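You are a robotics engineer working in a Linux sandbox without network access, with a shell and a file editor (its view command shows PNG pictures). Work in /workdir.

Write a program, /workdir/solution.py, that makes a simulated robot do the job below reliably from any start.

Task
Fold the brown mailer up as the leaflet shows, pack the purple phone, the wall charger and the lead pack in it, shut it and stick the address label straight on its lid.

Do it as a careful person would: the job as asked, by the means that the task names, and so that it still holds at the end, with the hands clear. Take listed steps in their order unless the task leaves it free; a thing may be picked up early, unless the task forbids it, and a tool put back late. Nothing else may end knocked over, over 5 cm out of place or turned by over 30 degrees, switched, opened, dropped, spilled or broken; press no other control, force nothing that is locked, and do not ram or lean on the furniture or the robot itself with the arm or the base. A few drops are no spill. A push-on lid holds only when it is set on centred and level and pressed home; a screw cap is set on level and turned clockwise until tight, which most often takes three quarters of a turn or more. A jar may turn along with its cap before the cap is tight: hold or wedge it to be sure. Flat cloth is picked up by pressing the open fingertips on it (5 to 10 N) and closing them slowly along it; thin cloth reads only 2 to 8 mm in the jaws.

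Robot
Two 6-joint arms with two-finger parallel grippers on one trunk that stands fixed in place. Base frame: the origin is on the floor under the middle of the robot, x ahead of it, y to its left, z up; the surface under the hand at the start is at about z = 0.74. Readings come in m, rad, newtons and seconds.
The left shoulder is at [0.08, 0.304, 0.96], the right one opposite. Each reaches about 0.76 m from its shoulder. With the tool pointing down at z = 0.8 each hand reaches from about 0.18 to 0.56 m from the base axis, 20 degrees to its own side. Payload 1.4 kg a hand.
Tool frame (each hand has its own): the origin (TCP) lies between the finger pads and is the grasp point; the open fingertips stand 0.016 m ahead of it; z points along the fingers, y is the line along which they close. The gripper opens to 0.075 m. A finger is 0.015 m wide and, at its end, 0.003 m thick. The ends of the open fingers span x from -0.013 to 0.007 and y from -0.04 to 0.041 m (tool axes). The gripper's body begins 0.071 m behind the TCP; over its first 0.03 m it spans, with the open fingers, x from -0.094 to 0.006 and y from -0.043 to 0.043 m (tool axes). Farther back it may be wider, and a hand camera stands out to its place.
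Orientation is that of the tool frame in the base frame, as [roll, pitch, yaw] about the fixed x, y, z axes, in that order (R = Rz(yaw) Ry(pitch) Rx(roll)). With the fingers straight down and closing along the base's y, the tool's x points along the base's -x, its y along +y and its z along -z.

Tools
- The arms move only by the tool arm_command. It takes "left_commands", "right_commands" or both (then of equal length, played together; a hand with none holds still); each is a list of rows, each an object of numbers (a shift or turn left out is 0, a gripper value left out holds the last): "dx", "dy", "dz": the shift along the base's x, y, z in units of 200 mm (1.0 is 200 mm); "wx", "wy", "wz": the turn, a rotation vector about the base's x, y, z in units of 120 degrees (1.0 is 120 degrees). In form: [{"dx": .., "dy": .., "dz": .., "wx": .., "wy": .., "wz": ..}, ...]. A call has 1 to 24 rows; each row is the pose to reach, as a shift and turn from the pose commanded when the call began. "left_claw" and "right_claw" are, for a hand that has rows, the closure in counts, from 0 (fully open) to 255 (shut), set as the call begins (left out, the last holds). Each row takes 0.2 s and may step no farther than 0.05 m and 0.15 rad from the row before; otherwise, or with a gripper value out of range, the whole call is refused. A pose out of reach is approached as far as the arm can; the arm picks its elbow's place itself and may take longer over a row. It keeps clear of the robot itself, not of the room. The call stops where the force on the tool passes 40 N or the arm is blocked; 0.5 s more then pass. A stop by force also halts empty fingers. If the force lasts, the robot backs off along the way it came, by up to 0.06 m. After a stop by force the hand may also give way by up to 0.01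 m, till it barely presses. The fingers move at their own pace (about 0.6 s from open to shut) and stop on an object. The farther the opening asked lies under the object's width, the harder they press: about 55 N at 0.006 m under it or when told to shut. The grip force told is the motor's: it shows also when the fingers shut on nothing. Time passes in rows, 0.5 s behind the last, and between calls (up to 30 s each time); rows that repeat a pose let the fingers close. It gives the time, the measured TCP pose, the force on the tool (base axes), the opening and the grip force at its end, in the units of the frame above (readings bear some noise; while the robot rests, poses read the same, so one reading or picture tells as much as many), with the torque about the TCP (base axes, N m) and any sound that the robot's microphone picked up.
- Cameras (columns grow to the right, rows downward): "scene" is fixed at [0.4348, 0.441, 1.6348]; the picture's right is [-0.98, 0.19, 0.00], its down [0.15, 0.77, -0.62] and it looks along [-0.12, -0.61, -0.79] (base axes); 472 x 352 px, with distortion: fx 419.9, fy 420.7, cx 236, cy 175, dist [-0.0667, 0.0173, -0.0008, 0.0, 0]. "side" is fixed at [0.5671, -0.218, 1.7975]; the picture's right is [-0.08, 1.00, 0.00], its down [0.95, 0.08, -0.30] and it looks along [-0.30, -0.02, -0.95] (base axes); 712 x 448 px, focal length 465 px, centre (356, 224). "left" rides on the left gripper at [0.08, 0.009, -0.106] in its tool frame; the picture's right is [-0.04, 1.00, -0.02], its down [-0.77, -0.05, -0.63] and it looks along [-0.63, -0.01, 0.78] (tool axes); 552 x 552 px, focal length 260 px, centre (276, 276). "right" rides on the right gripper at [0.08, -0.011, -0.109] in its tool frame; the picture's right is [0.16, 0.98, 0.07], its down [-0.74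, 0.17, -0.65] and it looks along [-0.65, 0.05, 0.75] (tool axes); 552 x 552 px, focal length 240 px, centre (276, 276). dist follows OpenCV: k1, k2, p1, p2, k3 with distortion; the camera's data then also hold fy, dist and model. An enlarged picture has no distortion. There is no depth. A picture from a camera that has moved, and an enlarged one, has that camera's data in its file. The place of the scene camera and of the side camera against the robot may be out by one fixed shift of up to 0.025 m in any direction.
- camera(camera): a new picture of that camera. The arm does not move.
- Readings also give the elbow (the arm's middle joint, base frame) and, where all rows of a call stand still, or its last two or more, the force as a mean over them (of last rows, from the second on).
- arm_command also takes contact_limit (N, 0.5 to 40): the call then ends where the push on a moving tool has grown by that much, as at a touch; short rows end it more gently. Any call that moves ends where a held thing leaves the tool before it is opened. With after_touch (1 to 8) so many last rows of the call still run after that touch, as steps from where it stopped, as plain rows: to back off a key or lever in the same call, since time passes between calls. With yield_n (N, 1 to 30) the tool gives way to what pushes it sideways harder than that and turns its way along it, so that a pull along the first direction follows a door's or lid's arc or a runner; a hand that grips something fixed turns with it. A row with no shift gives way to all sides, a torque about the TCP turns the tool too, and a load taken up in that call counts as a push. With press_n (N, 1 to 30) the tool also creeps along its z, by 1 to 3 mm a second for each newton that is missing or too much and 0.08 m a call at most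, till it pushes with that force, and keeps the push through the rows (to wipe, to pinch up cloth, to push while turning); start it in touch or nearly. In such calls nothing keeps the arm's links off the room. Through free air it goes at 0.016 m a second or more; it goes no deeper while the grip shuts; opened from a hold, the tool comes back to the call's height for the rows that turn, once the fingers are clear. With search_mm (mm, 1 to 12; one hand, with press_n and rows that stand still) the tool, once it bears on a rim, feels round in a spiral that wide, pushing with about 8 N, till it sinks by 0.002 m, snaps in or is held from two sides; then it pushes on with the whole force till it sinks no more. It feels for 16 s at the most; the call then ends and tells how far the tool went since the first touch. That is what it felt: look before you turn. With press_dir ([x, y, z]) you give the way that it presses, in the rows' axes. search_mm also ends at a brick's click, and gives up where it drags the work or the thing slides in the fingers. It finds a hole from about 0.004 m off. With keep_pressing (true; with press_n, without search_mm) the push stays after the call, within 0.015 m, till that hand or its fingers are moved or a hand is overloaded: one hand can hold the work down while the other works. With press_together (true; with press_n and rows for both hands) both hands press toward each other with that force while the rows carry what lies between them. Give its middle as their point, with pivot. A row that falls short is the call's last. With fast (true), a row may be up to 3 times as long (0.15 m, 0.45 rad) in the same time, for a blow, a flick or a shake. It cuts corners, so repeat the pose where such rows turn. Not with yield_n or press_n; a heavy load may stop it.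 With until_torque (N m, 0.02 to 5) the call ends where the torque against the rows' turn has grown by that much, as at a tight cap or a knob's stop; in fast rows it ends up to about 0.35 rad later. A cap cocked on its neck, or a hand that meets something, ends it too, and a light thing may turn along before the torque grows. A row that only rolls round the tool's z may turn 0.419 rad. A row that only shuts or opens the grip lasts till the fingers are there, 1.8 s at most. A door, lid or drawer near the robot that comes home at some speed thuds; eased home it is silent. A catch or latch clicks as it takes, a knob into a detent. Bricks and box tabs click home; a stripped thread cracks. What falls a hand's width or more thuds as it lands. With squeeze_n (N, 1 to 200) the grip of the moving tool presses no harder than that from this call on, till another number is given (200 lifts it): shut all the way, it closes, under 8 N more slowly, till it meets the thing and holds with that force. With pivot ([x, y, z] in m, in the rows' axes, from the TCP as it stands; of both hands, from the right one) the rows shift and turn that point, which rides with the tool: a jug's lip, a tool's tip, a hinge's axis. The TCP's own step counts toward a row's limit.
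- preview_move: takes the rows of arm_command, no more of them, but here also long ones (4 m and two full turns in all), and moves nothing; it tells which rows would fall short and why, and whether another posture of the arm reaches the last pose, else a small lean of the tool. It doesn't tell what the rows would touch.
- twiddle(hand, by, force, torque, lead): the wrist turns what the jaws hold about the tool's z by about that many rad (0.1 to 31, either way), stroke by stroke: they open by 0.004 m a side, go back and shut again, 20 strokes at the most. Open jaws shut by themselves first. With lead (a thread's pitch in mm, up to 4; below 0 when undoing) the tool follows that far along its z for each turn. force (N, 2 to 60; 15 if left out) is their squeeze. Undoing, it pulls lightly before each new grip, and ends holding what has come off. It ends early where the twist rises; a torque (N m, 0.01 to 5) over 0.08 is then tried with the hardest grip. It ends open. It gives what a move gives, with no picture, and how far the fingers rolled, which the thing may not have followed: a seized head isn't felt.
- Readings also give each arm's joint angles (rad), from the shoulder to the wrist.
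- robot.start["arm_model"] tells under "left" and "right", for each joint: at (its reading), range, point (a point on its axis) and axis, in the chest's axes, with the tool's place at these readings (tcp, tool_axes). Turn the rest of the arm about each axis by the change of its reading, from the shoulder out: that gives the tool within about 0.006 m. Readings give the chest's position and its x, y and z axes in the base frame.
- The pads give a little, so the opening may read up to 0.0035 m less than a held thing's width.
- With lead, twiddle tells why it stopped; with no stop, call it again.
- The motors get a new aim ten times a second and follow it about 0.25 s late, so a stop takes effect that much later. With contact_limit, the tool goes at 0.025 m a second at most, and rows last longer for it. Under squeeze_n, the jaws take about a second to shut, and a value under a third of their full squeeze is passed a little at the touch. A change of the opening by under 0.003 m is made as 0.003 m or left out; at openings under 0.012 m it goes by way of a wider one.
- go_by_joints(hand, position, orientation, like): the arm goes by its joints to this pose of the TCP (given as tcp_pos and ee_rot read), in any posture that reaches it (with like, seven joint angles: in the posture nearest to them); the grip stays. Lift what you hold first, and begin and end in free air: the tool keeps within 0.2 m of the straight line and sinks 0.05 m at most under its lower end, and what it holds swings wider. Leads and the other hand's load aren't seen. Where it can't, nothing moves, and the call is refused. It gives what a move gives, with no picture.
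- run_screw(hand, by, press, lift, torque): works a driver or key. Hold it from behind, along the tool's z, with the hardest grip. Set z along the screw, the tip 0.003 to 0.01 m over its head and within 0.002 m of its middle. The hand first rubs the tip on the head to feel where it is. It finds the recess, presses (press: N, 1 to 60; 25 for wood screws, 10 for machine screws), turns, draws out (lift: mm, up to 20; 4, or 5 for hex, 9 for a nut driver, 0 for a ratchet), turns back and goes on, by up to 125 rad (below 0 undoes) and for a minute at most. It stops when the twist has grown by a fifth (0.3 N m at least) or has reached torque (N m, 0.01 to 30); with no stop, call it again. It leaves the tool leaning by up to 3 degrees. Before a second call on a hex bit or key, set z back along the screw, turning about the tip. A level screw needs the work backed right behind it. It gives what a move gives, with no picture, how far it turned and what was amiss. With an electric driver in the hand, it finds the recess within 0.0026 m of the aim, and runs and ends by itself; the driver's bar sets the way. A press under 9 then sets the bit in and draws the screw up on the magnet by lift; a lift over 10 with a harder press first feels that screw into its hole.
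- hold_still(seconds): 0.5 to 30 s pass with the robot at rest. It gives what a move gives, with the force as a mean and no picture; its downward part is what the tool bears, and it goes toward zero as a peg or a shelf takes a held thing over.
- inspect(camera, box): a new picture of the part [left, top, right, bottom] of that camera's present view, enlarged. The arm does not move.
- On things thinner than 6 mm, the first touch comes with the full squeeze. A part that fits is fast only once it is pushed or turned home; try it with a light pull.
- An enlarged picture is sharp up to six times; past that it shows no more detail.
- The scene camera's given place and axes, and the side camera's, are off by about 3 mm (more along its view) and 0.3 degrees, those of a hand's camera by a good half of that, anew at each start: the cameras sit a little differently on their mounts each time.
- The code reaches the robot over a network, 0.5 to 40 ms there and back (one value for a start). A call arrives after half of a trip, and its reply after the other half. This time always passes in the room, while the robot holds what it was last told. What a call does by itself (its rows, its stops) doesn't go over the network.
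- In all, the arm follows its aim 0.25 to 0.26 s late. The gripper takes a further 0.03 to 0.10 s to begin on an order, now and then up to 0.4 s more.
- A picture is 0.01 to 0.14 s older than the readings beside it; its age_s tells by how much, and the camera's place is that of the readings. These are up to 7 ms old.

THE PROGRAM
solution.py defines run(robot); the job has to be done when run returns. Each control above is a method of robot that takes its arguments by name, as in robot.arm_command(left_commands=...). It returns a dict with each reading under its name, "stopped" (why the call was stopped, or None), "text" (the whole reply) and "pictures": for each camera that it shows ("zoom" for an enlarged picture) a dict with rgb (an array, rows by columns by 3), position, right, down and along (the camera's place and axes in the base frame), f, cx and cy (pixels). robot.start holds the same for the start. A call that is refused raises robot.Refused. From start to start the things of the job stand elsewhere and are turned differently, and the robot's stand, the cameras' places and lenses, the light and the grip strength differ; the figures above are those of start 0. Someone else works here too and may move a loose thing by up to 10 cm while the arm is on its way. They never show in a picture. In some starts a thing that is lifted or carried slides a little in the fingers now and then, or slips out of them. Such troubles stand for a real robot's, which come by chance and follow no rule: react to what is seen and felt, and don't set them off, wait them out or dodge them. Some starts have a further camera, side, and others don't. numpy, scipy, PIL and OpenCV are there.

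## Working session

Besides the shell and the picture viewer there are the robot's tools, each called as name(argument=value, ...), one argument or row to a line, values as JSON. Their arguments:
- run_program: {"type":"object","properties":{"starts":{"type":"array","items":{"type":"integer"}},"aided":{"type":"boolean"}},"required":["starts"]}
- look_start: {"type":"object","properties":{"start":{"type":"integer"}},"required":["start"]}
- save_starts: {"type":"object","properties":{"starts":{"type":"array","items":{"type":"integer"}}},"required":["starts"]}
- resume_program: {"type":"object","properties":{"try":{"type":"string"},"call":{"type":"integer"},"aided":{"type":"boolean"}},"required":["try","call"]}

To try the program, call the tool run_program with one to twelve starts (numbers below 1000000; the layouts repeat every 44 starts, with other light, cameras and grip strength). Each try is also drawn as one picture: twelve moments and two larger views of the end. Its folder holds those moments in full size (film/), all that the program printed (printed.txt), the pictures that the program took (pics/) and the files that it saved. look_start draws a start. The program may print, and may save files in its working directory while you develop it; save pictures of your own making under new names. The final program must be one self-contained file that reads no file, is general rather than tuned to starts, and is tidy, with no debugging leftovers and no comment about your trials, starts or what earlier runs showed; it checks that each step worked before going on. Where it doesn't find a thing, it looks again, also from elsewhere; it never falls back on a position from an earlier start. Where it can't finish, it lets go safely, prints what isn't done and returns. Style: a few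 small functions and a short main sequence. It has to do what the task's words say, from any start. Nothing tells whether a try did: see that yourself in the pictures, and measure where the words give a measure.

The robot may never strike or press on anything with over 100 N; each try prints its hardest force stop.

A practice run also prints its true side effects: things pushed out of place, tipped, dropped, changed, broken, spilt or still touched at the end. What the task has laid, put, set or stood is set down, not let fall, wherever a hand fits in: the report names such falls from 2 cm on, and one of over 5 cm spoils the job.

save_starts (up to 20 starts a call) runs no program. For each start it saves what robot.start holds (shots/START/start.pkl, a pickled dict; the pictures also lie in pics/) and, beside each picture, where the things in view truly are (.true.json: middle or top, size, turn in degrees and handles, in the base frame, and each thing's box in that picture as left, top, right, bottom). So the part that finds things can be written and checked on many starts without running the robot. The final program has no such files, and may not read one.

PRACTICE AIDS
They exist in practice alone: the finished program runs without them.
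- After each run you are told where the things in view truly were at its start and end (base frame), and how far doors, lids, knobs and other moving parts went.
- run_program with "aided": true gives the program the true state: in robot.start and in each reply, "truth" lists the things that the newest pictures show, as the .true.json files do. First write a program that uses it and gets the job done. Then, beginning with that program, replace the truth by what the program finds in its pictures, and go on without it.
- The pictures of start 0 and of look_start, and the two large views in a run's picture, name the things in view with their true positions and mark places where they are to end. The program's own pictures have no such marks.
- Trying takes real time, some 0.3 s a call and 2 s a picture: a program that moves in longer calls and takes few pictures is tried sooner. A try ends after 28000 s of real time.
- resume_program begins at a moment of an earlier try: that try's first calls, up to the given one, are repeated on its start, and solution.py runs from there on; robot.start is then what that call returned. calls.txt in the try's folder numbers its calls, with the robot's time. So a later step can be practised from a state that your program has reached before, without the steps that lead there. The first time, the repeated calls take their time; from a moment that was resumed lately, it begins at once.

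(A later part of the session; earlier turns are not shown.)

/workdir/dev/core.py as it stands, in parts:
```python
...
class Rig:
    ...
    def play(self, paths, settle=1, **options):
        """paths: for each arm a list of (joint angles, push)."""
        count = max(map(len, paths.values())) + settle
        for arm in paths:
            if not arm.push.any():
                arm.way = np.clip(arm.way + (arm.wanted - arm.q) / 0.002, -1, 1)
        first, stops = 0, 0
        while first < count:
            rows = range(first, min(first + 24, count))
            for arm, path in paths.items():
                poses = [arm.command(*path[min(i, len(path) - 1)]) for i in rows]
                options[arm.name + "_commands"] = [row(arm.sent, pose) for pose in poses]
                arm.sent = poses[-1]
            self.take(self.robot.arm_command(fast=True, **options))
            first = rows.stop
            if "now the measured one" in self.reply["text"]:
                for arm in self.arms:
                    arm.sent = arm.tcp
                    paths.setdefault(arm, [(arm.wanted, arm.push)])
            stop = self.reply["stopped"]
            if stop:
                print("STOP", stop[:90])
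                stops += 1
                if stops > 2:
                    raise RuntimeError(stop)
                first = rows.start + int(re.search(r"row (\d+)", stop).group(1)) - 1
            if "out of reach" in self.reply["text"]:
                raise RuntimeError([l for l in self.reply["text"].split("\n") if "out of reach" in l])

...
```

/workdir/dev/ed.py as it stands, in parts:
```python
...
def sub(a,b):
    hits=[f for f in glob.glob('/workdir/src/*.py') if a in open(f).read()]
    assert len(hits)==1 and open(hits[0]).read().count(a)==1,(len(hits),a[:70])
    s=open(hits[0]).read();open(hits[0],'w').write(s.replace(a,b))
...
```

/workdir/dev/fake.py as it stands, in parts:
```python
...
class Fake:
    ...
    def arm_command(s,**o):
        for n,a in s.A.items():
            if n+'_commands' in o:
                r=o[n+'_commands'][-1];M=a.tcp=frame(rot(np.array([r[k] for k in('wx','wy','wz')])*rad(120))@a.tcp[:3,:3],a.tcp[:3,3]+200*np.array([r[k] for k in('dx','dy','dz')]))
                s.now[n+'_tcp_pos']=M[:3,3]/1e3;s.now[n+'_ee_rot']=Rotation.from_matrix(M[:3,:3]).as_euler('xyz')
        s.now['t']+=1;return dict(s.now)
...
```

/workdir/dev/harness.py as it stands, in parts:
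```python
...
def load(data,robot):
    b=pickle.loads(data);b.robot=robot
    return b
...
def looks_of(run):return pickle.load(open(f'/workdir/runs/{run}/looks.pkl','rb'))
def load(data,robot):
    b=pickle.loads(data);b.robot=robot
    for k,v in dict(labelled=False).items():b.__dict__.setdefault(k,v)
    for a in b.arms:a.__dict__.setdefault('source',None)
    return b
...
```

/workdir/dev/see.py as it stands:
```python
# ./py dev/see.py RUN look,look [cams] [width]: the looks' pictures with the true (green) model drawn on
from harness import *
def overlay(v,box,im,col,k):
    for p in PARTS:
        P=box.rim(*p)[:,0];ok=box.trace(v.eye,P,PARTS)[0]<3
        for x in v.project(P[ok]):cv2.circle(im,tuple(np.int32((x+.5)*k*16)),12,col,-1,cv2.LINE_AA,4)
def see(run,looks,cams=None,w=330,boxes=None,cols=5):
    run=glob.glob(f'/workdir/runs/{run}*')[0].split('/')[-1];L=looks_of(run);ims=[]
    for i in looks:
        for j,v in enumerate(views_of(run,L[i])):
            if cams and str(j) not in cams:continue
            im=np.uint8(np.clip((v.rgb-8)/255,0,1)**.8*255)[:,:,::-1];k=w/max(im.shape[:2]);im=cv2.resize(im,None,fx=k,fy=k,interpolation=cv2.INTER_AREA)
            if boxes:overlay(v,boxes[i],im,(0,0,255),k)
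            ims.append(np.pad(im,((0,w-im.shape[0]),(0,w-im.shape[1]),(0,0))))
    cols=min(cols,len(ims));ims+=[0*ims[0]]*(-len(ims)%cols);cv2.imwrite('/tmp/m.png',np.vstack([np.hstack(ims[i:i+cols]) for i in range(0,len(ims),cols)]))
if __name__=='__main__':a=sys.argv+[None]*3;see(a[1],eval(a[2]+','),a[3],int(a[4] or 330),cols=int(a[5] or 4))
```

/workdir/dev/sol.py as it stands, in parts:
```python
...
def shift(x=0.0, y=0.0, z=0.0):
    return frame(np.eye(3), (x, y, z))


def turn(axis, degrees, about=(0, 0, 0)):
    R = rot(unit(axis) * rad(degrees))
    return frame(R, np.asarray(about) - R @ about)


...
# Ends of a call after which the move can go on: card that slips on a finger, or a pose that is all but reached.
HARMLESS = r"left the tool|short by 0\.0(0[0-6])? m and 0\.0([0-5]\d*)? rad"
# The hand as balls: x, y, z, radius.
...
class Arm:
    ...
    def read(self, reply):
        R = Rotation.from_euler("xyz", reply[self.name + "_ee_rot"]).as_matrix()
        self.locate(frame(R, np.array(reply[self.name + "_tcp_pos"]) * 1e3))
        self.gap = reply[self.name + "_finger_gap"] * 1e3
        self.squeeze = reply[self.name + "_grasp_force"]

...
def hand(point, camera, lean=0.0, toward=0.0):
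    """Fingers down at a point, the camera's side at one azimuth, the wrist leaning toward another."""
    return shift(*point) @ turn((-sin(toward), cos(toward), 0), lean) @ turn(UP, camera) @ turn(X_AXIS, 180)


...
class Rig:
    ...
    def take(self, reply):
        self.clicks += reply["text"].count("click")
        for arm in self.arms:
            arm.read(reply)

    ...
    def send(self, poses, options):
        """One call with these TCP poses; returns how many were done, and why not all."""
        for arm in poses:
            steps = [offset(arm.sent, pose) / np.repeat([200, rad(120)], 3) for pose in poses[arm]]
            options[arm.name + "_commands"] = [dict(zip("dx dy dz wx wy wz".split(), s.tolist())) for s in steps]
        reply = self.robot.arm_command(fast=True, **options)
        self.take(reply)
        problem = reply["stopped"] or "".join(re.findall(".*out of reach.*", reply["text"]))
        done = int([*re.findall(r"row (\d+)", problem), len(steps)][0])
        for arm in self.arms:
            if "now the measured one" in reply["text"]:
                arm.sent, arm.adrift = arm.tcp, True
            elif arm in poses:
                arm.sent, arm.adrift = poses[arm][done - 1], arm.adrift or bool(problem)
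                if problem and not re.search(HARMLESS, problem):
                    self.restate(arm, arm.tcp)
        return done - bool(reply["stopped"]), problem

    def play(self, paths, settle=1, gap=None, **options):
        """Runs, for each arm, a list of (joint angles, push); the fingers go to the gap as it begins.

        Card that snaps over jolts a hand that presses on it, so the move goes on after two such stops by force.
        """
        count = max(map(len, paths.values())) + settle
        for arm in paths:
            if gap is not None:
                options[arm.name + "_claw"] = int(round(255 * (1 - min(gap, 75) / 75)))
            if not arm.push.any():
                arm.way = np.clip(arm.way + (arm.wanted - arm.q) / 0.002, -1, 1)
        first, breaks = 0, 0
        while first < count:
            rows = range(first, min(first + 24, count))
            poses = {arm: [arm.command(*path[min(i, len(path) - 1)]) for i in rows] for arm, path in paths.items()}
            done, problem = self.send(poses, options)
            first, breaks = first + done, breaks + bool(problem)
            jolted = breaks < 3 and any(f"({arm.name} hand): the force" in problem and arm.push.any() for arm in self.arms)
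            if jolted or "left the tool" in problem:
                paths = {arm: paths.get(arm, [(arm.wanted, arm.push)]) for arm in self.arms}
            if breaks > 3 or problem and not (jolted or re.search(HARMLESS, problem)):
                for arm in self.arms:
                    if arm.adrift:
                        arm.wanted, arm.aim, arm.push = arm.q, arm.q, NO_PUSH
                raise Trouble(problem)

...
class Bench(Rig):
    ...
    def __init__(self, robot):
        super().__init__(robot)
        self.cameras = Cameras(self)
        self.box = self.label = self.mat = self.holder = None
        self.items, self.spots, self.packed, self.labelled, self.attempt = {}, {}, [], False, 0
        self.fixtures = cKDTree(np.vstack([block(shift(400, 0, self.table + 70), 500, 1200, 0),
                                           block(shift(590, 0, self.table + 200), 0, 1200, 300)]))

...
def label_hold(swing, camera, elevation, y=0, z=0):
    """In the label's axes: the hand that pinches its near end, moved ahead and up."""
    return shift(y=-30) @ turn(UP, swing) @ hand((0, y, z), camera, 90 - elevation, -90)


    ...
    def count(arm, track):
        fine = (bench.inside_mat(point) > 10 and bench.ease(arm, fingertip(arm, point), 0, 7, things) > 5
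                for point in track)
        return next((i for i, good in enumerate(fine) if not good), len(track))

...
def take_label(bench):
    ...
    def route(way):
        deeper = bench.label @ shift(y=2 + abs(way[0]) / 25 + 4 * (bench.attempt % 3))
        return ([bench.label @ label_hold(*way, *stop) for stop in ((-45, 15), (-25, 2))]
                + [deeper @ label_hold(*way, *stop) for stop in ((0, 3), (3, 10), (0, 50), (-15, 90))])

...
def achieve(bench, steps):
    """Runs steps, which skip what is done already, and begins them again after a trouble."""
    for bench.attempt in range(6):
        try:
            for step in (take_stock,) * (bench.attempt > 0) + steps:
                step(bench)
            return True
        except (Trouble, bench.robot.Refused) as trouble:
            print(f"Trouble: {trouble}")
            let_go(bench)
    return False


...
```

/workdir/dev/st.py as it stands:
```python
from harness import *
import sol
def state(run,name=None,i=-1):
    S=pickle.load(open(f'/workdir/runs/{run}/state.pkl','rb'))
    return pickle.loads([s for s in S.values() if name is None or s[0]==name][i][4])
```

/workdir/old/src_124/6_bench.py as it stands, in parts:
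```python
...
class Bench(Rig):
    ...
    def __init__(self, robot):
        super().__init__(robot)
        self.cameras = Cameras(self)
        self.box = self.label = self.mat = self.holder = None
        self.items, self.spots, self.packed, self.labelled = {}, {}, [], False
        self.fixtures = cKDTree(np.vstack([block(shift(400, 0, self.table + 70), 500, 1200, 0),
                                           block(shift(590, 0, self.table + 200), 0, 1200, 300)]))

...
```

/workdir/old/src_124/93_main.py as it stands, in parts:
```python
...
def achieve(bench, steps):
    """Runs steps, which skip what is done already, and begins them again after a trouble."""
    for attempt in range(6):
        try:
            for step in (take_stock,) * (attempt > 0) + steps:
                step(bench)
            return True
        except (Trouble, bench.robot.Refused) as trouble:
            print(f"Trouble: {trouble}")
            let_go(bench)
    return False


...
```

View /tmp/m.png

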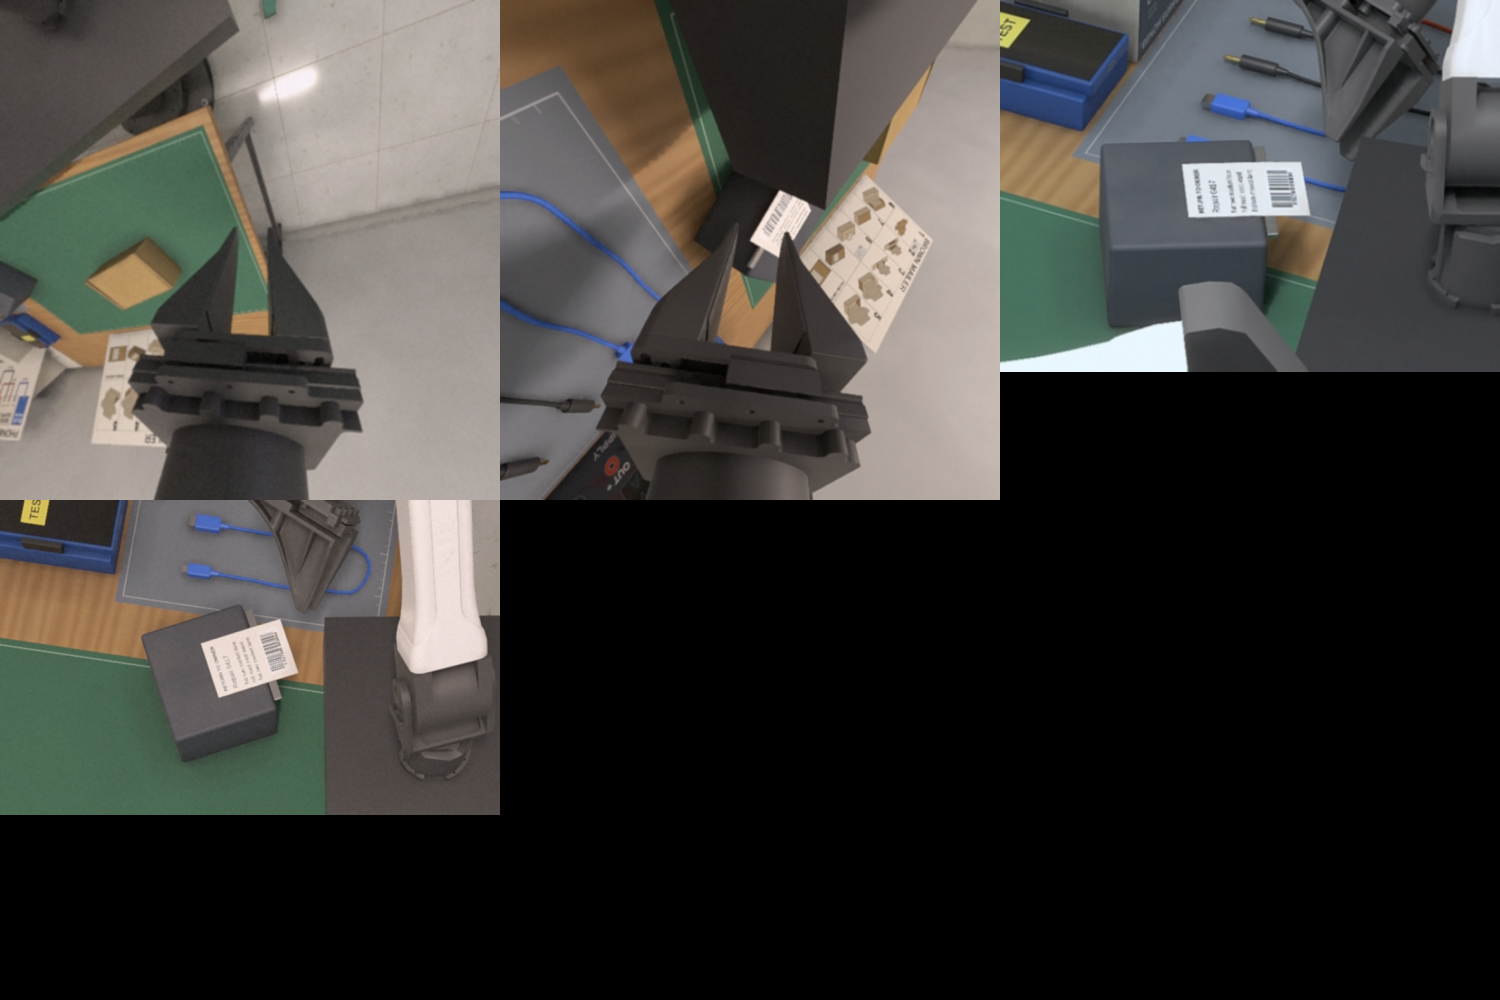

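```bash
cd /workdir && cat > /tmp/a.py <<'E'
from st import *
L=looks_of('127_start497')
last=None
for i,l in enumerate(L):
    t=l['truth']
    s=[(np.round(np.array(t[n]['centre'])*1e3+l['W']).tolist(),t[n]['yaw'],t[n].get('tilt')) for n in('address label','label feeder') if n in t]
    if s!=last: print(i,l['call'],l['where'],s)
    last=s
print(t['label feeder'],t['address label'])
E
./py /tmp/a.py; ./last 497 730 776 127; sed -n '/^ *69[0-9]/p' runs/127_start497/calls.txt | cut -c1-200 | head; cat runs/127_start497/printed.txt | tail -20 | cut -c1-300
```

```text
0 6 calibrate/locate_bla1009 [([239.0, -412.0, 812.0], -72.0, 0), ([277.0, -400.0, 774.0], -72.0, 0)]
2 56 achieve/map_room2 [([241.0, -414.0, 816.0], -72.0, 0), ([279.0, -402.0, 778.0], -72.0, 0)]
77 709 stick_lab/lay_label4 [([272.0, -402.0, 816.0], -70.0, 1), ([279.0, -402.0, 778.0], -72.0, 0)]
90 786 stick_lab/lay_label4 [([272.0, -402.0, 816.0], -70.0, 0), ([279.0, -402.0, 778.0], -72.0, 0)]
99 845 stick_lab/lay_label4 [([272.0, -403.0, 816.0], -70.0, 0), ([279.0, -403.0, 778.0], -72.0, 0)]
111 929 stick_lab/lay_label4 [([272.0, -403.0, 816.0], -70.0, 0), ([279.0, -403.0, 778.0], -73.0, 0)]
{'name': 'label feeder', 'centre': [0.277, -0.401, 0.774], 'size': [0.12, 0.118, 0.075], 'yaw': -73.0, 'tilt': 0, 'foot_top_z': [0.736, 0.811]} {'name': 'address label', 'centre': [0.27, -0.401, 0.812], 'size': [0.06, 0.085, 0.0], 'yaw': -70.0, 'tilt': 0, 'foot_top_z': [0.811, 0.812]}
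#734 LABEL82 0.70 e1 -3 1
TROUBLE in stick_label 730 Trouble: the label stayed on the feeder
#735 let_go5 |l g20/0 f0 0 -1 p-405 -87 254
#736 let_go5 |l g34/0 f0 0 0 p-404 -86 255
#737 let_go5 |l g34/0 f0 0 0 p-405 -86 255
#739 let_go5 |r g0/41 f-1 0 -1 p20 -18 135
#740 let_go5 |r g30/0 f0 0 0 p21 -18 135
#741 let_go5 |r g30/0 f1 -2 1 p47 -48 164
#746 take_stock6 LOOK83 [404 -0 -86] : e-0 1 0 rw-17 lw-16 q0.80 ~
#757 LABEL85 0.94 e1 -3 -0
#758 moved black banana plug 281 -658 746
#769 LABEL88 0.76 e-0 0 -0
#774 LABEL89 0.90 e1 3 1
#775 take_label21 |r g28/0 f0 -3 -3 p390 -119 88
#776 take_label22 |r g17/0 f-1 0 0 p391 -134 88
690 967.8 s inspect
691 973.1 s arm_command
692 980.3 s arm_command
693 982.5 s arm_command
694 982.5 s inspect
695 982.6 s inspect
696 982.7 s inspect
697 982.7 s inspect
698 986.0 s arm_command
699 987.2 s arm_command
```

```bash
cd /workdir && ./py dev/see.py 127_start497 76,82 23 420 4; ./last 497 690 709 127; ls runs/127_start497/film | head -20
```

```text
#690 press_lid6 LOOK75 [404 -0 -86] : e-1 1 1 q0.70 ~
== #686 press_lid t968 [404 -0 -86] 
#697 LABEL76 0.91 e1 -3 -1
#698 take_label21 |r g28/0 f1 0 1 p405 -216 76
#699 take_label22 |r g17/0 f1 0 1 p404 -215 82
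#700 take_label24 |r g13/0 f0 0 0 p403 -214 83
#701 take_label24 |r g6/0 f0 0 0 p403 -215 84
#702 take_label24 |r g0/40 f0 0 0 p405 -213 84
#703 take_label26 |r g0/40 f-1 0 -1 p418 -224 164
#709 lay_label4 LOOK77 [404 -0 -86] : e-1 1 0 q0.84 ~lw77
00_0s.png
01_47s.png
02_96s.png
03_150s.png
04_216s.png
05_306s.png
06_474s.png
07_650s.png
08_845s.png
09_989s.png
10_1156s.png
11_1311s.png
```

View /tmp/m.png

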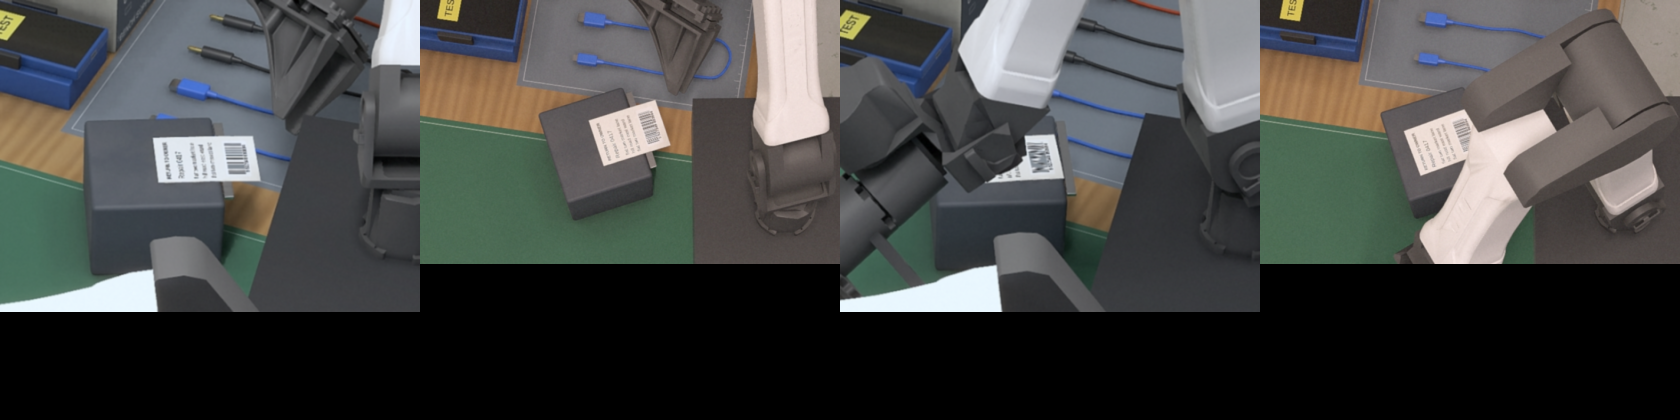

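```bash
cd /workdir && sed -n '/^ *70[0-5] /p' runs/127_start497/calls.txt; ./py - <<'E'
import cv2
im=cv2.imread('/workdir/runs/127_start497/film/09_989s.png');print(im.shape)
cv2.imwrite('/tmp/m.png',im)
E
```

```text
700 988.1 s arm_command
701 989.0 s arm_command
702 990.0 s arm_command
703 993.1 s arm_command
704 999.9 s arm_command
705 1002.5 s arm_command
(400, 640, 3)
```

View /tmp/m.png

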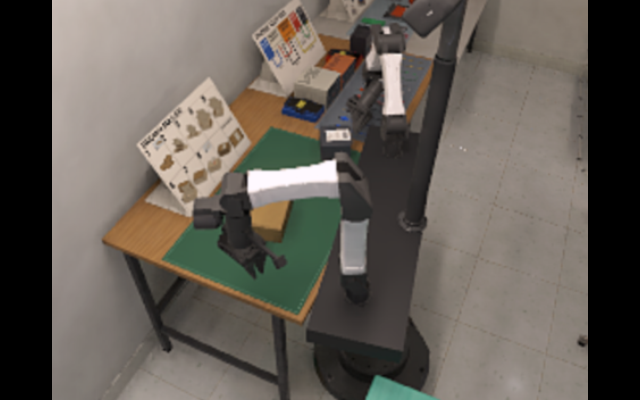

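```bash
cd /workdir && cat > /tmp/a.py <<'E'
from st import *
for d in sorted(glob.glob('/workdir/runs/1[0-2]*')):
    if not os.path.exists(d+'/looks.pkl'):continue
    txt=open(d+'/log.txt').read()
    if 'take_label' not in txt: continue
    mv=re.findall(r'MOVED (\d+) ([a-z ]+) ',txt)
    o=''
    if 'stayed on' in txt or 'label' in str(mv):
      L=pickle.load(open(d+'/looks.pkl','rb'));last=None
      for i,l in enumerate(L):
        t=l['truth']
        s=[(np.round(np.array(t[n]['centre'])*1e3).astype(int).tolist(),t[n]['yaw']) for n in('address label',) if n in t]
        if s!=last: o+=f"\n    {i} {l['call']} {s}"
        last=s
    print(d[14:],txt.count('stayed on'),[m for m in mv][:3],o)
E
./py /tmp/a.py | cut -c1-170
```

```text
101_start55 0 [] 
101_start60 0 [] 
102_start90 0 [] 
102_start95 0 [] 
104_start107 0 [('586', 'address label'), ('587', 'address label')] 
    0 6 [([480, -188, 813], -82.0)]
    66 595 [([485, -191, 813], -91.0)]
    69 613 [([383, -12, 857], -93.0)]
    70 615 [([383, -12, 857], -94.0)]
    71 627 [([373, -11, 800], -94.0)]
104_start118 0 [('249', 'address label'), ('433', 'label feeder')] 
    0 6 [([402, -199, 811], -60.0)]
    33 253 [([432, -203, 811], -81.0)]
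    34 258 [([433, -203, 811], -82.0)]
    56 445 [([434, -202, 811], -83.0)]
    80 672 [([407, -18, 853], -102.0)]
    82 686 [([396, -10, 799], -95.0)]
104_start98 0 [] 
105_start106 0 [] 
105_start221 0 [] 
105_start227 0 [('1358', 'address label')] 
    0 5 [([534, -292, 820], -99.0)]
    155 792 [([534, -292, 819], -99.0)]
    156 798 [([534, -292, 820], -100.0)]
    265 1349 [([369, -54, 865], -88.0)]
    267 1371 [([356, -56, 808], -65.0)]
    275 1427 [([356, -57, 808], -65.0)]
105_start233 0 [] 
105_start88 0 [] 
107_start310 0 [] 
107_start317 0 [] 
107_start318 0 [] 
107_start326 0 [] 
107_start333 0 [] 
118_start226 0 [] 
118_start315 0 [] 
118_start348 0 [] 
118_start354 0 [] 
118_start361 0 [] 
118_start372 0 [] 
118_start375 0 [] 
120_start229 0 [] 
120_start234 0 [] 
120_start399 0 [] 
120_start401 0 [] 
120_start404 0 [] 
120_start408 0 [] 
120_start414 0 [] 
120_start427 0 [] 
124_start453 2 [('770', 'address label'), ('771', 'address label')] 
    0 6 [([239, -412, 817], -72.0)]
    91 799 [([252, -404, 818], -66.0)]
    104 877 [([404, -24, 865], -84.0)]
    106 893 [([392, -27, 806], -81.0)]
    107 909 [([391, -27, 804], -81.0)]
124_start459 0 [] 
124_start461 0 [] 
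124_start462 0 [] 
124_start468 0 [] 
124_start476 0 [] 
127_start484 0 [] 
127_start494 0 [] 
127_start497 4 [] 
    0 6 [([239, -412, 812], -72.0)]
    77 709 [([270, -400, 812], -70.0)]
    99 845 [([270, -401, 812], -70.0)]
127_start509 0 [] 
127_start513 0 [] 
127_start521 0 [] 
127_start525 0 [] 
127_start526 0 [] 
```

```bash
cd /workdir && grep -E 'take_label|TROUBLE|MOVED|left the tool' runs/124_start453/log.txt | sed -E 's/ +/ /g' | cut -c1-130 | tail -32; grep -E -B3 -A3 'MOVED (586|249)' runs/104_start107/log.txt runs/104_start118/log.txt | cut -d: -f2- | cut -c1-150
```

```text
 ! stopped in row 2 (right hand): the held thing left the tool; the commanded pose is now the measured one
 ! stopped in row 4 (left hand): the held thing left the tool; the commanded pose is now the measured one
 ! stopped in row 4 (left hand): the held thing left the tool; the commanded pose is now the measured one
 ! stopped in row 4 (right hand): the held thing left the tool; the commanded pose is now the measured one
 ! stopped in row 2 (right hand): the held thing left the tool; the commanded pose is now the measured one
#727 stick_lab/take_label19 |r g28/0 f0 0 1 p407 -216 77
#728 stick_lab/take_label20 |r g17/0 f1 0 1 p405 -213 83
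#729 stick_lab/take_label22 |r g13/0 f0 0 0 p403 -213 84
#730 stick_lab/take_label22 |r g6/0 f0 0 -1 p404 -213 84
#731 stick_lab/take_label22 |r g0/40 f0 0 0 p405 -212 84
#732 stick_lab/take_label24 |r g0/40 f0 0 0 p419 -223 164
TROUBLE in stick_label 758 Trouble: the label stayed on the feeder
MOVED 770 address label 2 1 -4
MOVED 771 address label -2 -1 4
#788 stick_lab/take_label19 |r g28/0 f1 0 1 p408 -215 76
#789 stick_lab/take_label20 |r g17/0 f1 0 1 p406 -213 84
#790 stick_lab/take_label22 |r g13/0 f0 0 0 p405 -213 84
#791 stick_lab/take_label22 |r g6/0 f1 0 1 p404 -213 84
#792 stick_lab/take_label22 |r g0/40 f0 0 -1 p405 -213 84
#793 stick_lab/take_label24 |r g0/41 f0 0 -1 p420 -223 164
TROUBLE in stick_label 819 Trouble: the label stayed on the feeder
#866 stick_lab/take_label19 |r g28/0 f1 0 1 p403 -200 76
#867 stick_lab/take_label20 |r g17/2 f0 0 2 p404 -200 77
#868 stick_lab/take_label22 |r g14/1 f0 0 3 p404 -201 76
#869 stick_lab/take_label22 |r g8/40 f0 1 3 p405 -203 74
#870 stick_lab/take_label22 |r g8/39 f0 1 3 p405 -203 74
#871 stick_lab/take_label24 |r g0/1 f-1 0 0 p412 -210 163
runs/104_start107/log.txt-#583 achieve/let_go4 |l g34/0 f0 0 0 p-376 -111 255
runs/104_start107/log.txt-#584 achieve/let_go4 |l g34/0 f0 0 0 p-375 -111 255
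runs/104_start107/log.txt-#585 achieve/let_go4 |r g0/54 f0 -2 1 p204 89 87
MOVED 586 address label -6 -2 -7
runs/104_start107/log.txt-NEAR 586 achieve/let_go4 1
runs/104_start107/log.txt-#586 achieve/let_go4 |r g30/0 f0 0 0 p203 89 87
runs/104_start107/log.txt-MOVED 587 address label 0 0 -3
--
runs/104_start118/log.txt-#243 raise_bac/lift_back_9 [334 97 -85 t13] lbe=20 |l g1/55 f1 0 0 p-107 100 19
runs/104_start118/log.txt-#244 raise_bac/lift_back_11 [328 101 -85 t2] lbe=3 lw=-4 |r g1/55 f-3 1 -3 p58 -58 43|l g1/55 f2 0 -7 p-112 57 37
 e-1 -1 -1  q0.68 ~B87
MOVED 249 address label 30 -4 0
runs/104_start118/log.txt-NEAR 249 lift_back/steer5 -17
runs/104_start118/log.txt-#249 lift_back/steer5 [430 85 -58 t3] lw=-8 |l g1/55 f5 5 -8 p-111 56 36|r g2/55 f0 2 -1 p61 -57 45
 e0 -2 -1  q0.68 ~B89
```

```bash
cd /workdir && for s in 509 521 526; do grep -B7 'TROUBLE' runs/127_start$s/log.txt | sed -E 's,^(#[0-9]+) [a-z_]*/,\1 ,; s/ +/ /g' | cut -c1-260; echo; done
```

```text
#92 slide_alon26 |l g0/41 f0 1 1 p183 3 32|r g0/41 f0 0 1 p-78 -72 32
#96 slide_alon28 LOOK11 [412 0 32] : e1 0 0 q0.95 ~
#98 moved purple phone 333 311 759
#103 slide_alon20 LOOK12 [412 0 32] : e1 -0 0 q0.96 ~
#104 slide_alon22 |l g0/40 f1 0 -7 p54 253 -2|r g0/41 f1 0 -7 p122 -28 -3
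 ! stopped in row 7 (left hand): the force on the tool passed its limit at 41 N (the readings are from after the stop); the commanded
#107 slide_alon23 [301 -76 6] |l g0/0 f13 -25 -23 p180 294 -2|r g0/41 f-7 5 6 p120 -33 -2
TROUBLE in raise_front_wall 106 Trouble: row 1 steps farther than a row can; nothing moved

#108 carry8 |l g75/0 f0 0 0 p-140 142 4
#109 carry11 |l g39/0 f0 0 0 p-141 144 3
#110 carry11 |l g34/15 f0 0 1 p-140 144 4
#111 carry13 |l g34/14 f0 -1 0 p-139 145 37
#113 carry17 |l g34/15 f1 0 -3 p348 -99 1
 ! reach: row 1 (row 1: the arm can't take that pose from this posture; short by 0.0 m and 0.07 rad)
#115 carry19 |l g48/0 f0 0 0 p348 -97 2
TROUBLE in raise_front_wall 115 Trouble: left hand out of reach, approached as far as the arm can: row 1 (row 1: the arm can't take that pose from this posture; short by 0.0 m and 0.07 rad)

 ! stopped in row 2 (right hand): the held thing left the tool; the commanded pose is now the measured one
#153 lift_front10 [368 18 -79] |r g54/2 f-1 -1 -15 p55 -83 1
#154 lift_front11 F=26 |r g55/3 f0 -1 -11 p55 -83 2
#156 lift_front12 F=68 |r g54/0 f0 0 -12 p53 -72 20
#157 lift_front13 |r g54/0 f-1 0 -6 p53 -73 22
 ! reach: row 1 (row 1: the arm can't take that pose from this posture; short by 0.0 m and 0.105 rad)
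#159 lift_front14 F=36 |r g75/0 f0 0 0 p54 -81 31
TROUBLE in raise_front_wall 159 Trouble: right hand out of reach, approached as far as the arm can: row 1 (row 1: the arm can't take that pose from this posture; short by 0.0 m and 0.105 rad)
```

```bash
cd /workdir && cat src/91_walls.py
```

```text
# ---------------------------------------------------------------- front and back wall

def lift_front_edge(bench, tilt):
    """Wedges the front wall between the fingertips, crease to edge, and rolls it up off the table."""
    arm = bench.right
    bench.stand_by(bench.left)
    bench.approach({arm: edge_grip(40)}, 75)
    start = bench.box.angle("front")
    bench.work({arm: [edge_grip(8, tilt)]})
    bench.work({arm: [edge_grip(2, tilt), (edge_grip(0, tilt), down(15))]}, speed=20)
    first, last = (64, 60.7) if start < 4 else [58 * cos(start)] * 2
    for gap in sorted({64, first}, reverse=True):
        bench.grip(gap, arm)
    bench.work({arm: [(edge_grip(-1, tilt + 3), down(15))]}, speed=25, settle=0)
    bench.work({arm: [(edge_grip(-1, a), down(15)) for a in (9, 20, 30, 43)]}, speed=40, settle=14, gap=last)
    bench.work({arm: [(edge_grip(-1, 43), down(8))]})
    bench.grip(75, arm)
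    bench.work({arm: [(edge_grip(-1, 30), down(8)), (edge_grip(-1, 15), down(8)), edge_grip(2), edge_grip(40)]})
    bench.measure(front=start + 15)


def stand_front_wall(bench):
    """Pushes the lifted wall upright while the left hand pins the base, and keeps hold of it."""
    left, arm = bench.arms
    bench.approach({arm: edge_grip(65), left: dab(-1, -55, 0, 50)}, 70)
    start = bench.box.angle("front")
    bench.grip(1, left)
    bench.work({left: [dab(-1, -55, 0, 10), (dab(-1, -55, 0, 3), down(9))]}, speed=50)
    bench.work({arm: [shift(z=40) @ edge_push(start, 70, 12), edge_push(start, 70, 12)]})
    bench.work({arm: [(edge_push(angle, 70), 2 * Y_AXIS) for angle in np.linspace(start, 85, 6)]}, speed=30)
    for gap in (50, 30, 14, 0):
        bench.work({arm: [shift(z=4) @ edge_push(88, gap)]}, settle=0, gap=gap)
    bench.work({left: [dab(-1, -55, 0, 10), dab(-1, -75, 0, 70)]})
    bench.stand_by(left)
    bench.measure(front=90)
    require(bench.box.angle("front") > 60, "the front wall did not come up")


def crease_front_wall(bench):
    """Folds the wall that the right hand holds far over, for it springs back."""
    arm = bench.right
    steer(bench, "front crease", arm)
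    bench.work({arm: [(front_twist(a), down(7)) for a in (105, 125, 145)]})
    flattened = shift(z=-3) @ turned_like(front_twist(145), front_twist(163))
    bench.work({arm: [(flattened, down(9))]}, settle=2, gap=7)
    bench.move({arm: [(arm.goal, arm.force * UP)]}, settle=16)
    bench.work({arm: [(front_twist(145), down(6))]})
    bench.grip(0, arm)
    bench.work({arm: [(front_twist(125), down(4)), (front_twist(110), down(4)), front_twist(90)]})
    bench.release(arm)
    bench.measure(front=86)


def raise_front_wall(bench):
    for tilt in (-1.2, -1.2, -2, -0.6, -1.6, -0.2, -2.7, -1.2, -1.2):
        if bench.box.angle("front") < 28:
            bring_blank(bench)
            lift_front_edge(bench, tilt)
    require(bench.box.angle("front") > 20, "the front wall could not be lifted")
    if bench.box.angle("front") < 70:
        stand_front_wall(bench)
        crease_front_wall(bench)
    if bench.box.angle("front") < 85 and bench.box.angle("back") < 35:
        take_card(bench, bench.right, front_twist(bench.box.angle("front")))
        crease_front_wall(bench)
    require(bench.box.angle("front") >= 70, "the front wall does not stand")


def take_card(bench, arm, pose, gap=40):
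    """Pinches an upright panel from above."""
    bench.approach({arm: above(pose)}, gap)
    bench.work({arm: [pose]})
    bench.grip_card(arm)


def steer(bench, spot, *arms):
    """Slides the mailer to a spot with the hands that hold it."""
    for _ in range(2):
        if apart(bench.box.pose, bench.spots[spot]) > 12:
            motion = bench.spots[spot] @ inv(bench.box.pose)
            bench.move({arm: [shift(z=3) @ arm.goal, shift(z=3) @ motion @ arm.goal, (motion @ arm.goal, down(1.2))]
                        for arm in arms}, 50, settle=2)
            bench.box.pose = bench.spots[spot]
            bench.measure()


def retrieve(bench, spot):
    """Brings back a mailer that has got out of place, by its front wall and with whichever hand reaches that best."""
    def merit(way):
        poses = [shift(z=z) @ between(bench.box.pose, bench.spots[spot], t) for t, z in ((0, 45), (0, 0), (0.5, 0), (1, 0))]
        return min(bench.ease(way[0], pose @ way[1], 40) for pose in poses)

    grips = [fold("front", bench.box.angle("front")) @ pinch(x, -100, toward, camera)
             for x, toward, camera in product((-30, 30), (-50, -70, -90, -110, -130), (-90, 90))]
    arm, grip = max(product(bench.arms, grips), key=merit)
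    bench.stand_by(**ASIDE)
    bench.approach({arm: shift(z=45) @ grip}, 40)
    bench.work({arm: [grip]})
    bench.grip_card(arm)
    steer(bench, spot, arm)
    bench.release(arm)
    bench.stand_by(arm)


def hold(bench, side, spot):
    """One hand pinches the front wall, takes the mailer to a spot and keeps it down there."""
    arm = bench.arm(side)
    if bench.holder is not arm:
        if bench.holder:
            bench.release(bench.holder)
        wall = front_hold(side, bench.box.angle("front"))
        if min(bench.ease(arm, bench.box.pose @ pose, 40) for pose in (above(wall), wall)) < -2:
            retrieve(bench, spot)
        take_card(bench, arm, wall)
        bench.holder = arm
    elif apart(bench.box.pose, bench.spots[spot]) < 12:
        return
    bench.box.pose = bench.spots[spot]
    bench.work({arm: [front_hold(side)]}, speed=50, settle=2)
    bench.work({arm: [(front_hold(side), down(12))]})
    bench.measure(front=87)
    require(apart(bench.box.pose, bench.spots[spot]) < 45, "the mailer did not come along with the hand")


def lift_back_wall(bench):
    """Tips the blank up by its front wall, so that the left hand can take the back wall by its ear."""
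    left, right = bench.arms
    hold(bench, 1, "back lift")
    held = inv(bench.box.pose) @ right.goal
    ear = tipped(13) @ ear_hold(-1, 0, 20, -8)
    bench.go(left, bench.box.pose @ ear @ back(60), 60)
    bench.work({right: [tipped(4) @ held, tipped(13) @ held]})
    bench.work({left: [ear]})
    bench.grip_card(left)
    stops = ((10, 30, 25, 5), (5, 60, 18, 22), (0, 90, 0, 30))
    bench.work({right: [tipped(stop[0]) @ held for stop in stops],
                left: [(tipped(stop[0]) @ ear_hold(-1, *stop[1:]), down(4)) for stop in stops]}, speed=70)
    bench.measure(back=(88, 0))
    require(bench.box.angle("back") > 60, "the back wall did not come up")
    steer(bench, "back crease", left, right)
    bench.release(right)
    bench.stand_by(right)


def take_back_ear(bench, side):
    wall = bench.box.angle("back")
    ear = turned_like(ear_hold(side, wall + 6, 0, 34), ear_hold(side, wall, bench.box.angle("back_ear", side), 34))
    take_card(bench, bench.arm(side), ear, 50)


def raise_back_wall(bench):
    left = bench.left
    if bench.box.angle("back") >= 72 or bench.box.angle("back_ear", -1) > 45:
        return
    if bench.box.angle("back") < 35:
        lift_back_wall(bench)
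    else:
        take_back_ear(bench, -1)
        steer(bench, "back crease", left)
    bench.work({left: [(ear_hold(-1, *stop), down(8)) for stop in ((110, -5), (135, -18), (153, -30))]}, settle=18)
    bench.work({left: [(ear_hold(-1, 135, -20), down(7)), (ear_hold(-1, 110, -15), down(4)), ear_hold(-1, 86, -12)]})
    bench.measure(-1, back=85, back_ear=-12, wing=-10)
    steer(bench, "back crease", left)
    bench.release(left)
    bench.measure()
    require(bench.box.angle("back") >= 72, "the back wall does not stand")


# ---------------------------------------------------------------- ears and side walls

# The fingers' gap, place, lean and force downward, step by step.
ROLLING = [(50, (72, 2, 46), 0, 2), (50, (73, 5, 31), 0, 2.5), (35, (78, 5, 28), -3, 1.5), (27, (81, 5, 26), -5, 1),
           (17, (86, 2, 26), -5, 0)]
ROCKING = [(11, (88, 2, 27), -3, 0), (6.6, (89, 2, 28), -1, 0), (6.6, (89, 2, 28), -7, 2.5),
           (12.4, (89, 2, 28), -13, 2.5), (17, (88, 2, 27), -3, 1)]


def fold_ear(bench, side, panel):
    arm = bench.arm(side)
    there, away = ear_sweep(side, 1 if panel == "back_ear" else -1)
    for _ in range(3):
        if bench.box.angle(panel, side) >= 73:
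            return
        bench.go(arm, bench.box.pose @ there[0], 1)
        bench.work({arm: there}, settle=18)
        bench.work({arm: away})
        bench.measure(side, **{panel: 85})
    require(bench.box.angle(panel, side) >= 73, f"a {arm.name} ear does not stay in")


def lean_lid_back(bench):
    """Gets the lid's wings out of the side wall's way."""
    if bench.box.angle("back") + bench.box.angle("lid") > 80:
        bench.go(bench.right, bench.box.pose @ lid_push(30), 1)
        bench.work({bench.right: [lid_push(angle) for angle in (0, -20, -38)]}, settle=8)
        bench.work({bench.right: [lid_push(10)]})
        bench.measure(lid=-17)


def lift_side_flap(bench, side, pivot):
    """Tilts the mailer to get the fingers under its side flap, stands that up and bends its upper half inward."""
    arm, holder = bench.arm(side), bench.holder
    held = inv(bench.box.pose) @ holder.goal
    bench.go(arm, bench.box.pose @ flap_entry(side)[0], 1)
    bench.work({holder: [turn(Y_AXIS, -7.5 * side, (-pivot * side, 0, 0)) @ held]})
    bench.work({arm: flap_entry(side)})
    bench.work({holder: [(fold("front", -5) @ held, down(12))]})
    bench.work({arm: [under_flap(side, 28, 9, 5, 52), under_flap(side, 50, 7, 5, 35)]})
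    bench.work({arm: [under_flap(side, 68, 6, 2, 28, 66), under_flap(side, 88, 8, 2, 25, 66)]}, speed=120, gap=66)
    bench.work({holder: [(fold("front", 4) @ held, down(12))],
                arm: [(under_flap(side, 90, *stop, 66), down(force))
                      for force, stop in enumerate([(14, 2, 22), (28, 1, 15), (38, 0, 8)])]})
    bench.work({holder: [(fold("front", 1) @ held, down(7))]})
    bench.measure(side, outer=(90, 0), top=(50, 0), inner=(20, 0))


def catch_side_wall(bench, side):
    """Stands up a side wall that has sprung open after it was rolled."""
    def behind(angle, off=0):
        return roller(side, apply(fold("outer", angle), (140, -5, -off)), np.clip(105 - angle, 20, 55), -56)

    arm, start = bench.arm(side), bench.box.angle("outer", side)
    bench.go(arm, bench.box.pose @ shift(30 * side, 0, 35) @ behind(start, 14), 56)
    bench.work({arm: [behind(start, 14)]})
    bench.work({arm: [(behind(angle), -2 * side * X_AXIS) for angle in np.linspace(start, 90, 5)]}, speed=40)
    bench.measure(side, outer=(88, start))


def raise_side_wall(bench, side, pivot):
    name = bench.arm(side).name
    hold(bench, -side, name + " ears")
    if side > 0:
        lean_lid_back(bench)
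    fold_ear(bench, side, "back_ear")
    fold_ear(bench, side, "front_ear")
    hold(bench, -side, name + " flap")
    if bench.box.roll(side) > 75:
        catch_side_wall(bench, side)
    else:
        lift_side_flap(bench, side, pivot)
    require(bench.box.angle("outer", side) > 70, f"the {name} side wall did not come up")


def hold_back_wall_upright(bench):
    """If the back wall leans out, its ear is in the left inner wall's way; if it leans in, its corner is."""
    right, twist = bench.right, 89.5
    steer(bench, "left roll", *bench.arms)
    bench.release(right)
    take_back_ear(bench, 1)
    for _ in range(4):
        upright = turned_like(ear_hold(1, twist, 0, 34), ear_hold(1, 87, 0, 34))
        bench.work({right: [(upright, down(5))]}, speed=30, settle=3)
        bench.measure(back=87)
        if 84.5 < bench.box.angle("back") < 89:
            break
        twist += np.clip(0.7 * (87 - bench.box.angle("back")), -5, 5)


def roll_in(bench, side, stops):
    """Brings the inner wall down to the outer one, nips both and rocks them, which sinks the tabs into their slots."""
    arm = bench.arm(side)
    for gap, point, lean, force in stops + ROCKING:
        bench.work({arm: [(roller(side, point, lean, 0, 41), down(force))]}, speed=30, settle=3, gap=gap)
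    bench.release(arm, retreat=0)
    bench.work({arm: [roller(side, (88, 0, 90), 0)]})
    bench.measure(side, outer=(90, 50), top=(90, 50), inner=(90, 55))
    require(bench.box.angle("outer", side) > 80, f"the {arm.name} side wall does not stay rolled in")


def rock_again(bench, side):
    """For a side wall that is rolled, but whose tabs stand beside their slots."""
    hold(bench, -side, bench.arm(side).name + " flap")
    bench.go(bench.arm(side), bench.box.pose @ roller(side, (88, 0, 90), 0), 30)
    roll_in(bench, side, [(30, (88, 2, 28), 0, 0)])


def click_in(bench, side):
    """Presses on the rolled wall till its tabs click into the base."""
    arm = bench.arm(side)
    for y, force in ((-10, 8), (0, 11), (-25, 11), (-10, 13)):
        if bench.clicks < 2:
            bench.go(arm, bench.box.pose @ wall_press(side, y, 90), 1)
            bench.work({arm: [wall_press(side, y, 70)]}, settle=3)
            bench.work({arm: [(wall_press(side, y, 64), down(force))]}, speed=20, settle=2)
            bench.work({arm: [wall_press(side, y, 90)]})
    require(bench.clicks, f"the {arm.name} side wall did not click in")
    bench.box.latched.append(side)
    bench.clicks = 0


def fold_left_side(bench):
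    if -1 in bench.box.latched:
        return
    if bench.box.is_rolled(-1):
        rock_again(bench, -1)
    else:
        raise_side_wall(bench, -1, 219)
        hold_back_wall_upright(bench)
        roll_in(bench, -1, ROLLING)
    click_in(bench, -1)
    bench.release(bench.right)


def fold_right_side(bench):
    if 1 in bench.box.latched:
        return
    if bench.box.is_rolled(1):
        rock_again(bench, 1)
    else:
        raise_side_wall(bench, 1, 92)
        roll_in(bench, 1, ROLLING)
    click_in(bench, 1)
    bench.stand_by(bench.right)


def place_at(bench, spot):
    """Leaves the erected mailer standing free near a spot."""
    if bench.holder or apart(bench.box.pose, bench.spots[spot]) > 42:
        hold(bench, -1, spot)
        bench.release(bench.left)
```

```bash
cd /workdir && ./py - <<'E'
from ed import *
sub(r'''HARMLESS = r"left the tool|short by 0\.0(0[0-6])? m and 0\.0([0-5]\d*)? rad"''', r'''HARMLESS = r"left the tool|short by 0\.0(0[0-6])? m and 0\.(0|1[0-2 ])"''')
sub('''        reply = self.robot.arm_command(fast=True, **options)
        self.take(reply)
''','''        try:
            reply = self.robot.arm_command(fast=True, **options)
        except self.robot.Refused as refusal:
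            reply = self.robot.hold_still(seconds=0.5) | {"stopped": str(refusal)}
        self.take(reply)
''')
sub('''        first, breaks = 0, 0
''','''        first, stops = 0, 0
''')
sub('''            first, breaks = first + done, breaks + bool(problem)
            jolted = breaks < 3 and any(f"({arm.name} hand): the force" in problem and arm.push.any() for arm in self.arms)
            if jolted or "left the tool" in problem:
                paths = {arm: paths.get(arm, [(arm.wanted, arm.push)]) for arm in self.arms}
            if breaks > 3 or problem and not (jolted or re.search(HARMLESS, problem)):
''','''            first, stops = first + done, stops + ("stopped" in problem)
            jolted = stops < 3 and any(f"({arm.name} hand): the force" in problem and arm.push.any() for arm in self.arms)
            astray = any(np.abs(path[min(first, len(path) - 1)][0] - arm.q).max() > 0.3 for arm, path in paths.items())
            if jolted or "left the tool" in problem:
                paths = {arm: paths.get(arm, [(arm.wanted, arm.push)]) for arm in self.arms}
            if problem and (stops > 3 or astray or not (jolted or re.search(HARMLESS, problem))):
''')
sub('''    """In the label's axes: the hand that pinches its near end, moved ahead and up."""
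    return shift(y=-30) @ turn(UP, swing) @ hand((0, y, z), camera, 90 - elevation, -90)''','''    """In the label's axes: the hand that pinches its near end, or from aside its corner; moved ahead and up."""
    return shift(0.38 * swing, -30 - abs(swing) / 20) @ turn(UP, swing) @ hand((0, y, z), camera, 90 - elevation, -90)''')
sub('''shift(y=2 + abs(way[0]) / 25 + 4 * (bench.attempt % 3))''','''shift(y=2)''')
sub('''self.items, self.spots, self.packed, self.labelled, self.attempt = {}, {}, [], False, 0''','''self.items, self.spots, self.packed, self.labelled = {}, {}, [], False''')
sub('''for bench.attempt in range(6)''','''for attempt in range(6)''')
sub('''(bench.attempt > 0)''','''(attempt > 0)''')
E
./build; grep -n "attempt" src/*.py | cut -c1-140; grep -m1 -B14 TROUBLE runs/127_start514/log.txt | sed -E 's,^(#[0-9]+) [a-z_]*/,\1 ,; s/ +/ /g' | cut -c1-200; cat dev/spotmargins.py; ./py dev/spotmargins.py 30
```

```text
src/90_things.py:258:    for attempt in range(10):
src/90_things.py:260:        if apart(bench.box.pose, goal) < 45 and here > min(there - 2, 8) - 2 * attempt:
src/93_main.py:44:    for attempt in range(6):
src/93_main.py:46:            for step in (take_stock,) * (attempt > 0) + steps:
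#390 fold_ear8 rbe=87 |r g0/42 f-2 1 -2 p122 21 86
#394 fold_ear9 LOOK45 [398 165 -84] : e0 -3 -1 q0.81 ~
#395 fold_ear6 go [398 164 -84] |r g0/42 f-1 0 -1 p169 -78 44
#397 fold_ear7 rfe=153 |r g0/42 f1 0 1 p58 -33 22
#398 fold_ear8 rfe=88 |r g0/42 f-1 0 -1 p122 -17 82
#402 fold_ear9 LOOK46 [398 164 -84] : e1 -1 -1 q0.81 ~
#403 hold14 [361 163 -94 t2] |l g2/55 f1 0 -1 p-53 -57 44
#404 hold15 [360 163 -94 t2] |l g2/55 f0 0 -11 p-55 -57 43
#408 hold16 LOOK47 [360 163 -94 t2] : e0 -1 -1 q0.81 ~
MOVED 409 label feeder -4 1 0
#410 lift_side_5 [361 170 -92 t5] |l g2/54 f2 1 -1 p-57 -55 41
 ! reach: row 1 (row 1: the arm would meet the robot's body; short by 0.007 m and 0.017 rad)
NEAR 412 raise_sid/lift_side_6 -8
#412 lift_side_6 [362 169 -92 t5] |r g0/43 f0 0 0 p253 -17 60
TROUBLE in fold_right_side 412 Trouble: right hand out of reach, approached as far as the arm can: row 1 (row 1: the arm would meet the robot's body; short by 0.007 m and 0.017 rad)
from dry2 import *
from multiprocessing import Pool
def one(st):
    with contextlib.redirect_stdout(io.StringIO()):b=dry(st,'quick')
    out=[]
    for k,S in b.spots.items():
        m=list(margins(b,S,*stages()[k],[S]));i=int(np.argmin(m))
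        if m[i]<9:out.append(f"{k}({S[0,3]:.0f},{S[1,3]:.0f},{yaw(S):.0f}) {m[i]:.0f}#{i}/{len(m)}")
    return st,out
with Pool(2) as p:
    for st,o in p.map(one,[int(a) for a in sys.argv[1:]] or range(44),1):
        if o:print(st,'; '.join(o))
30 right flap(360,180,-95) 4#1/10
```

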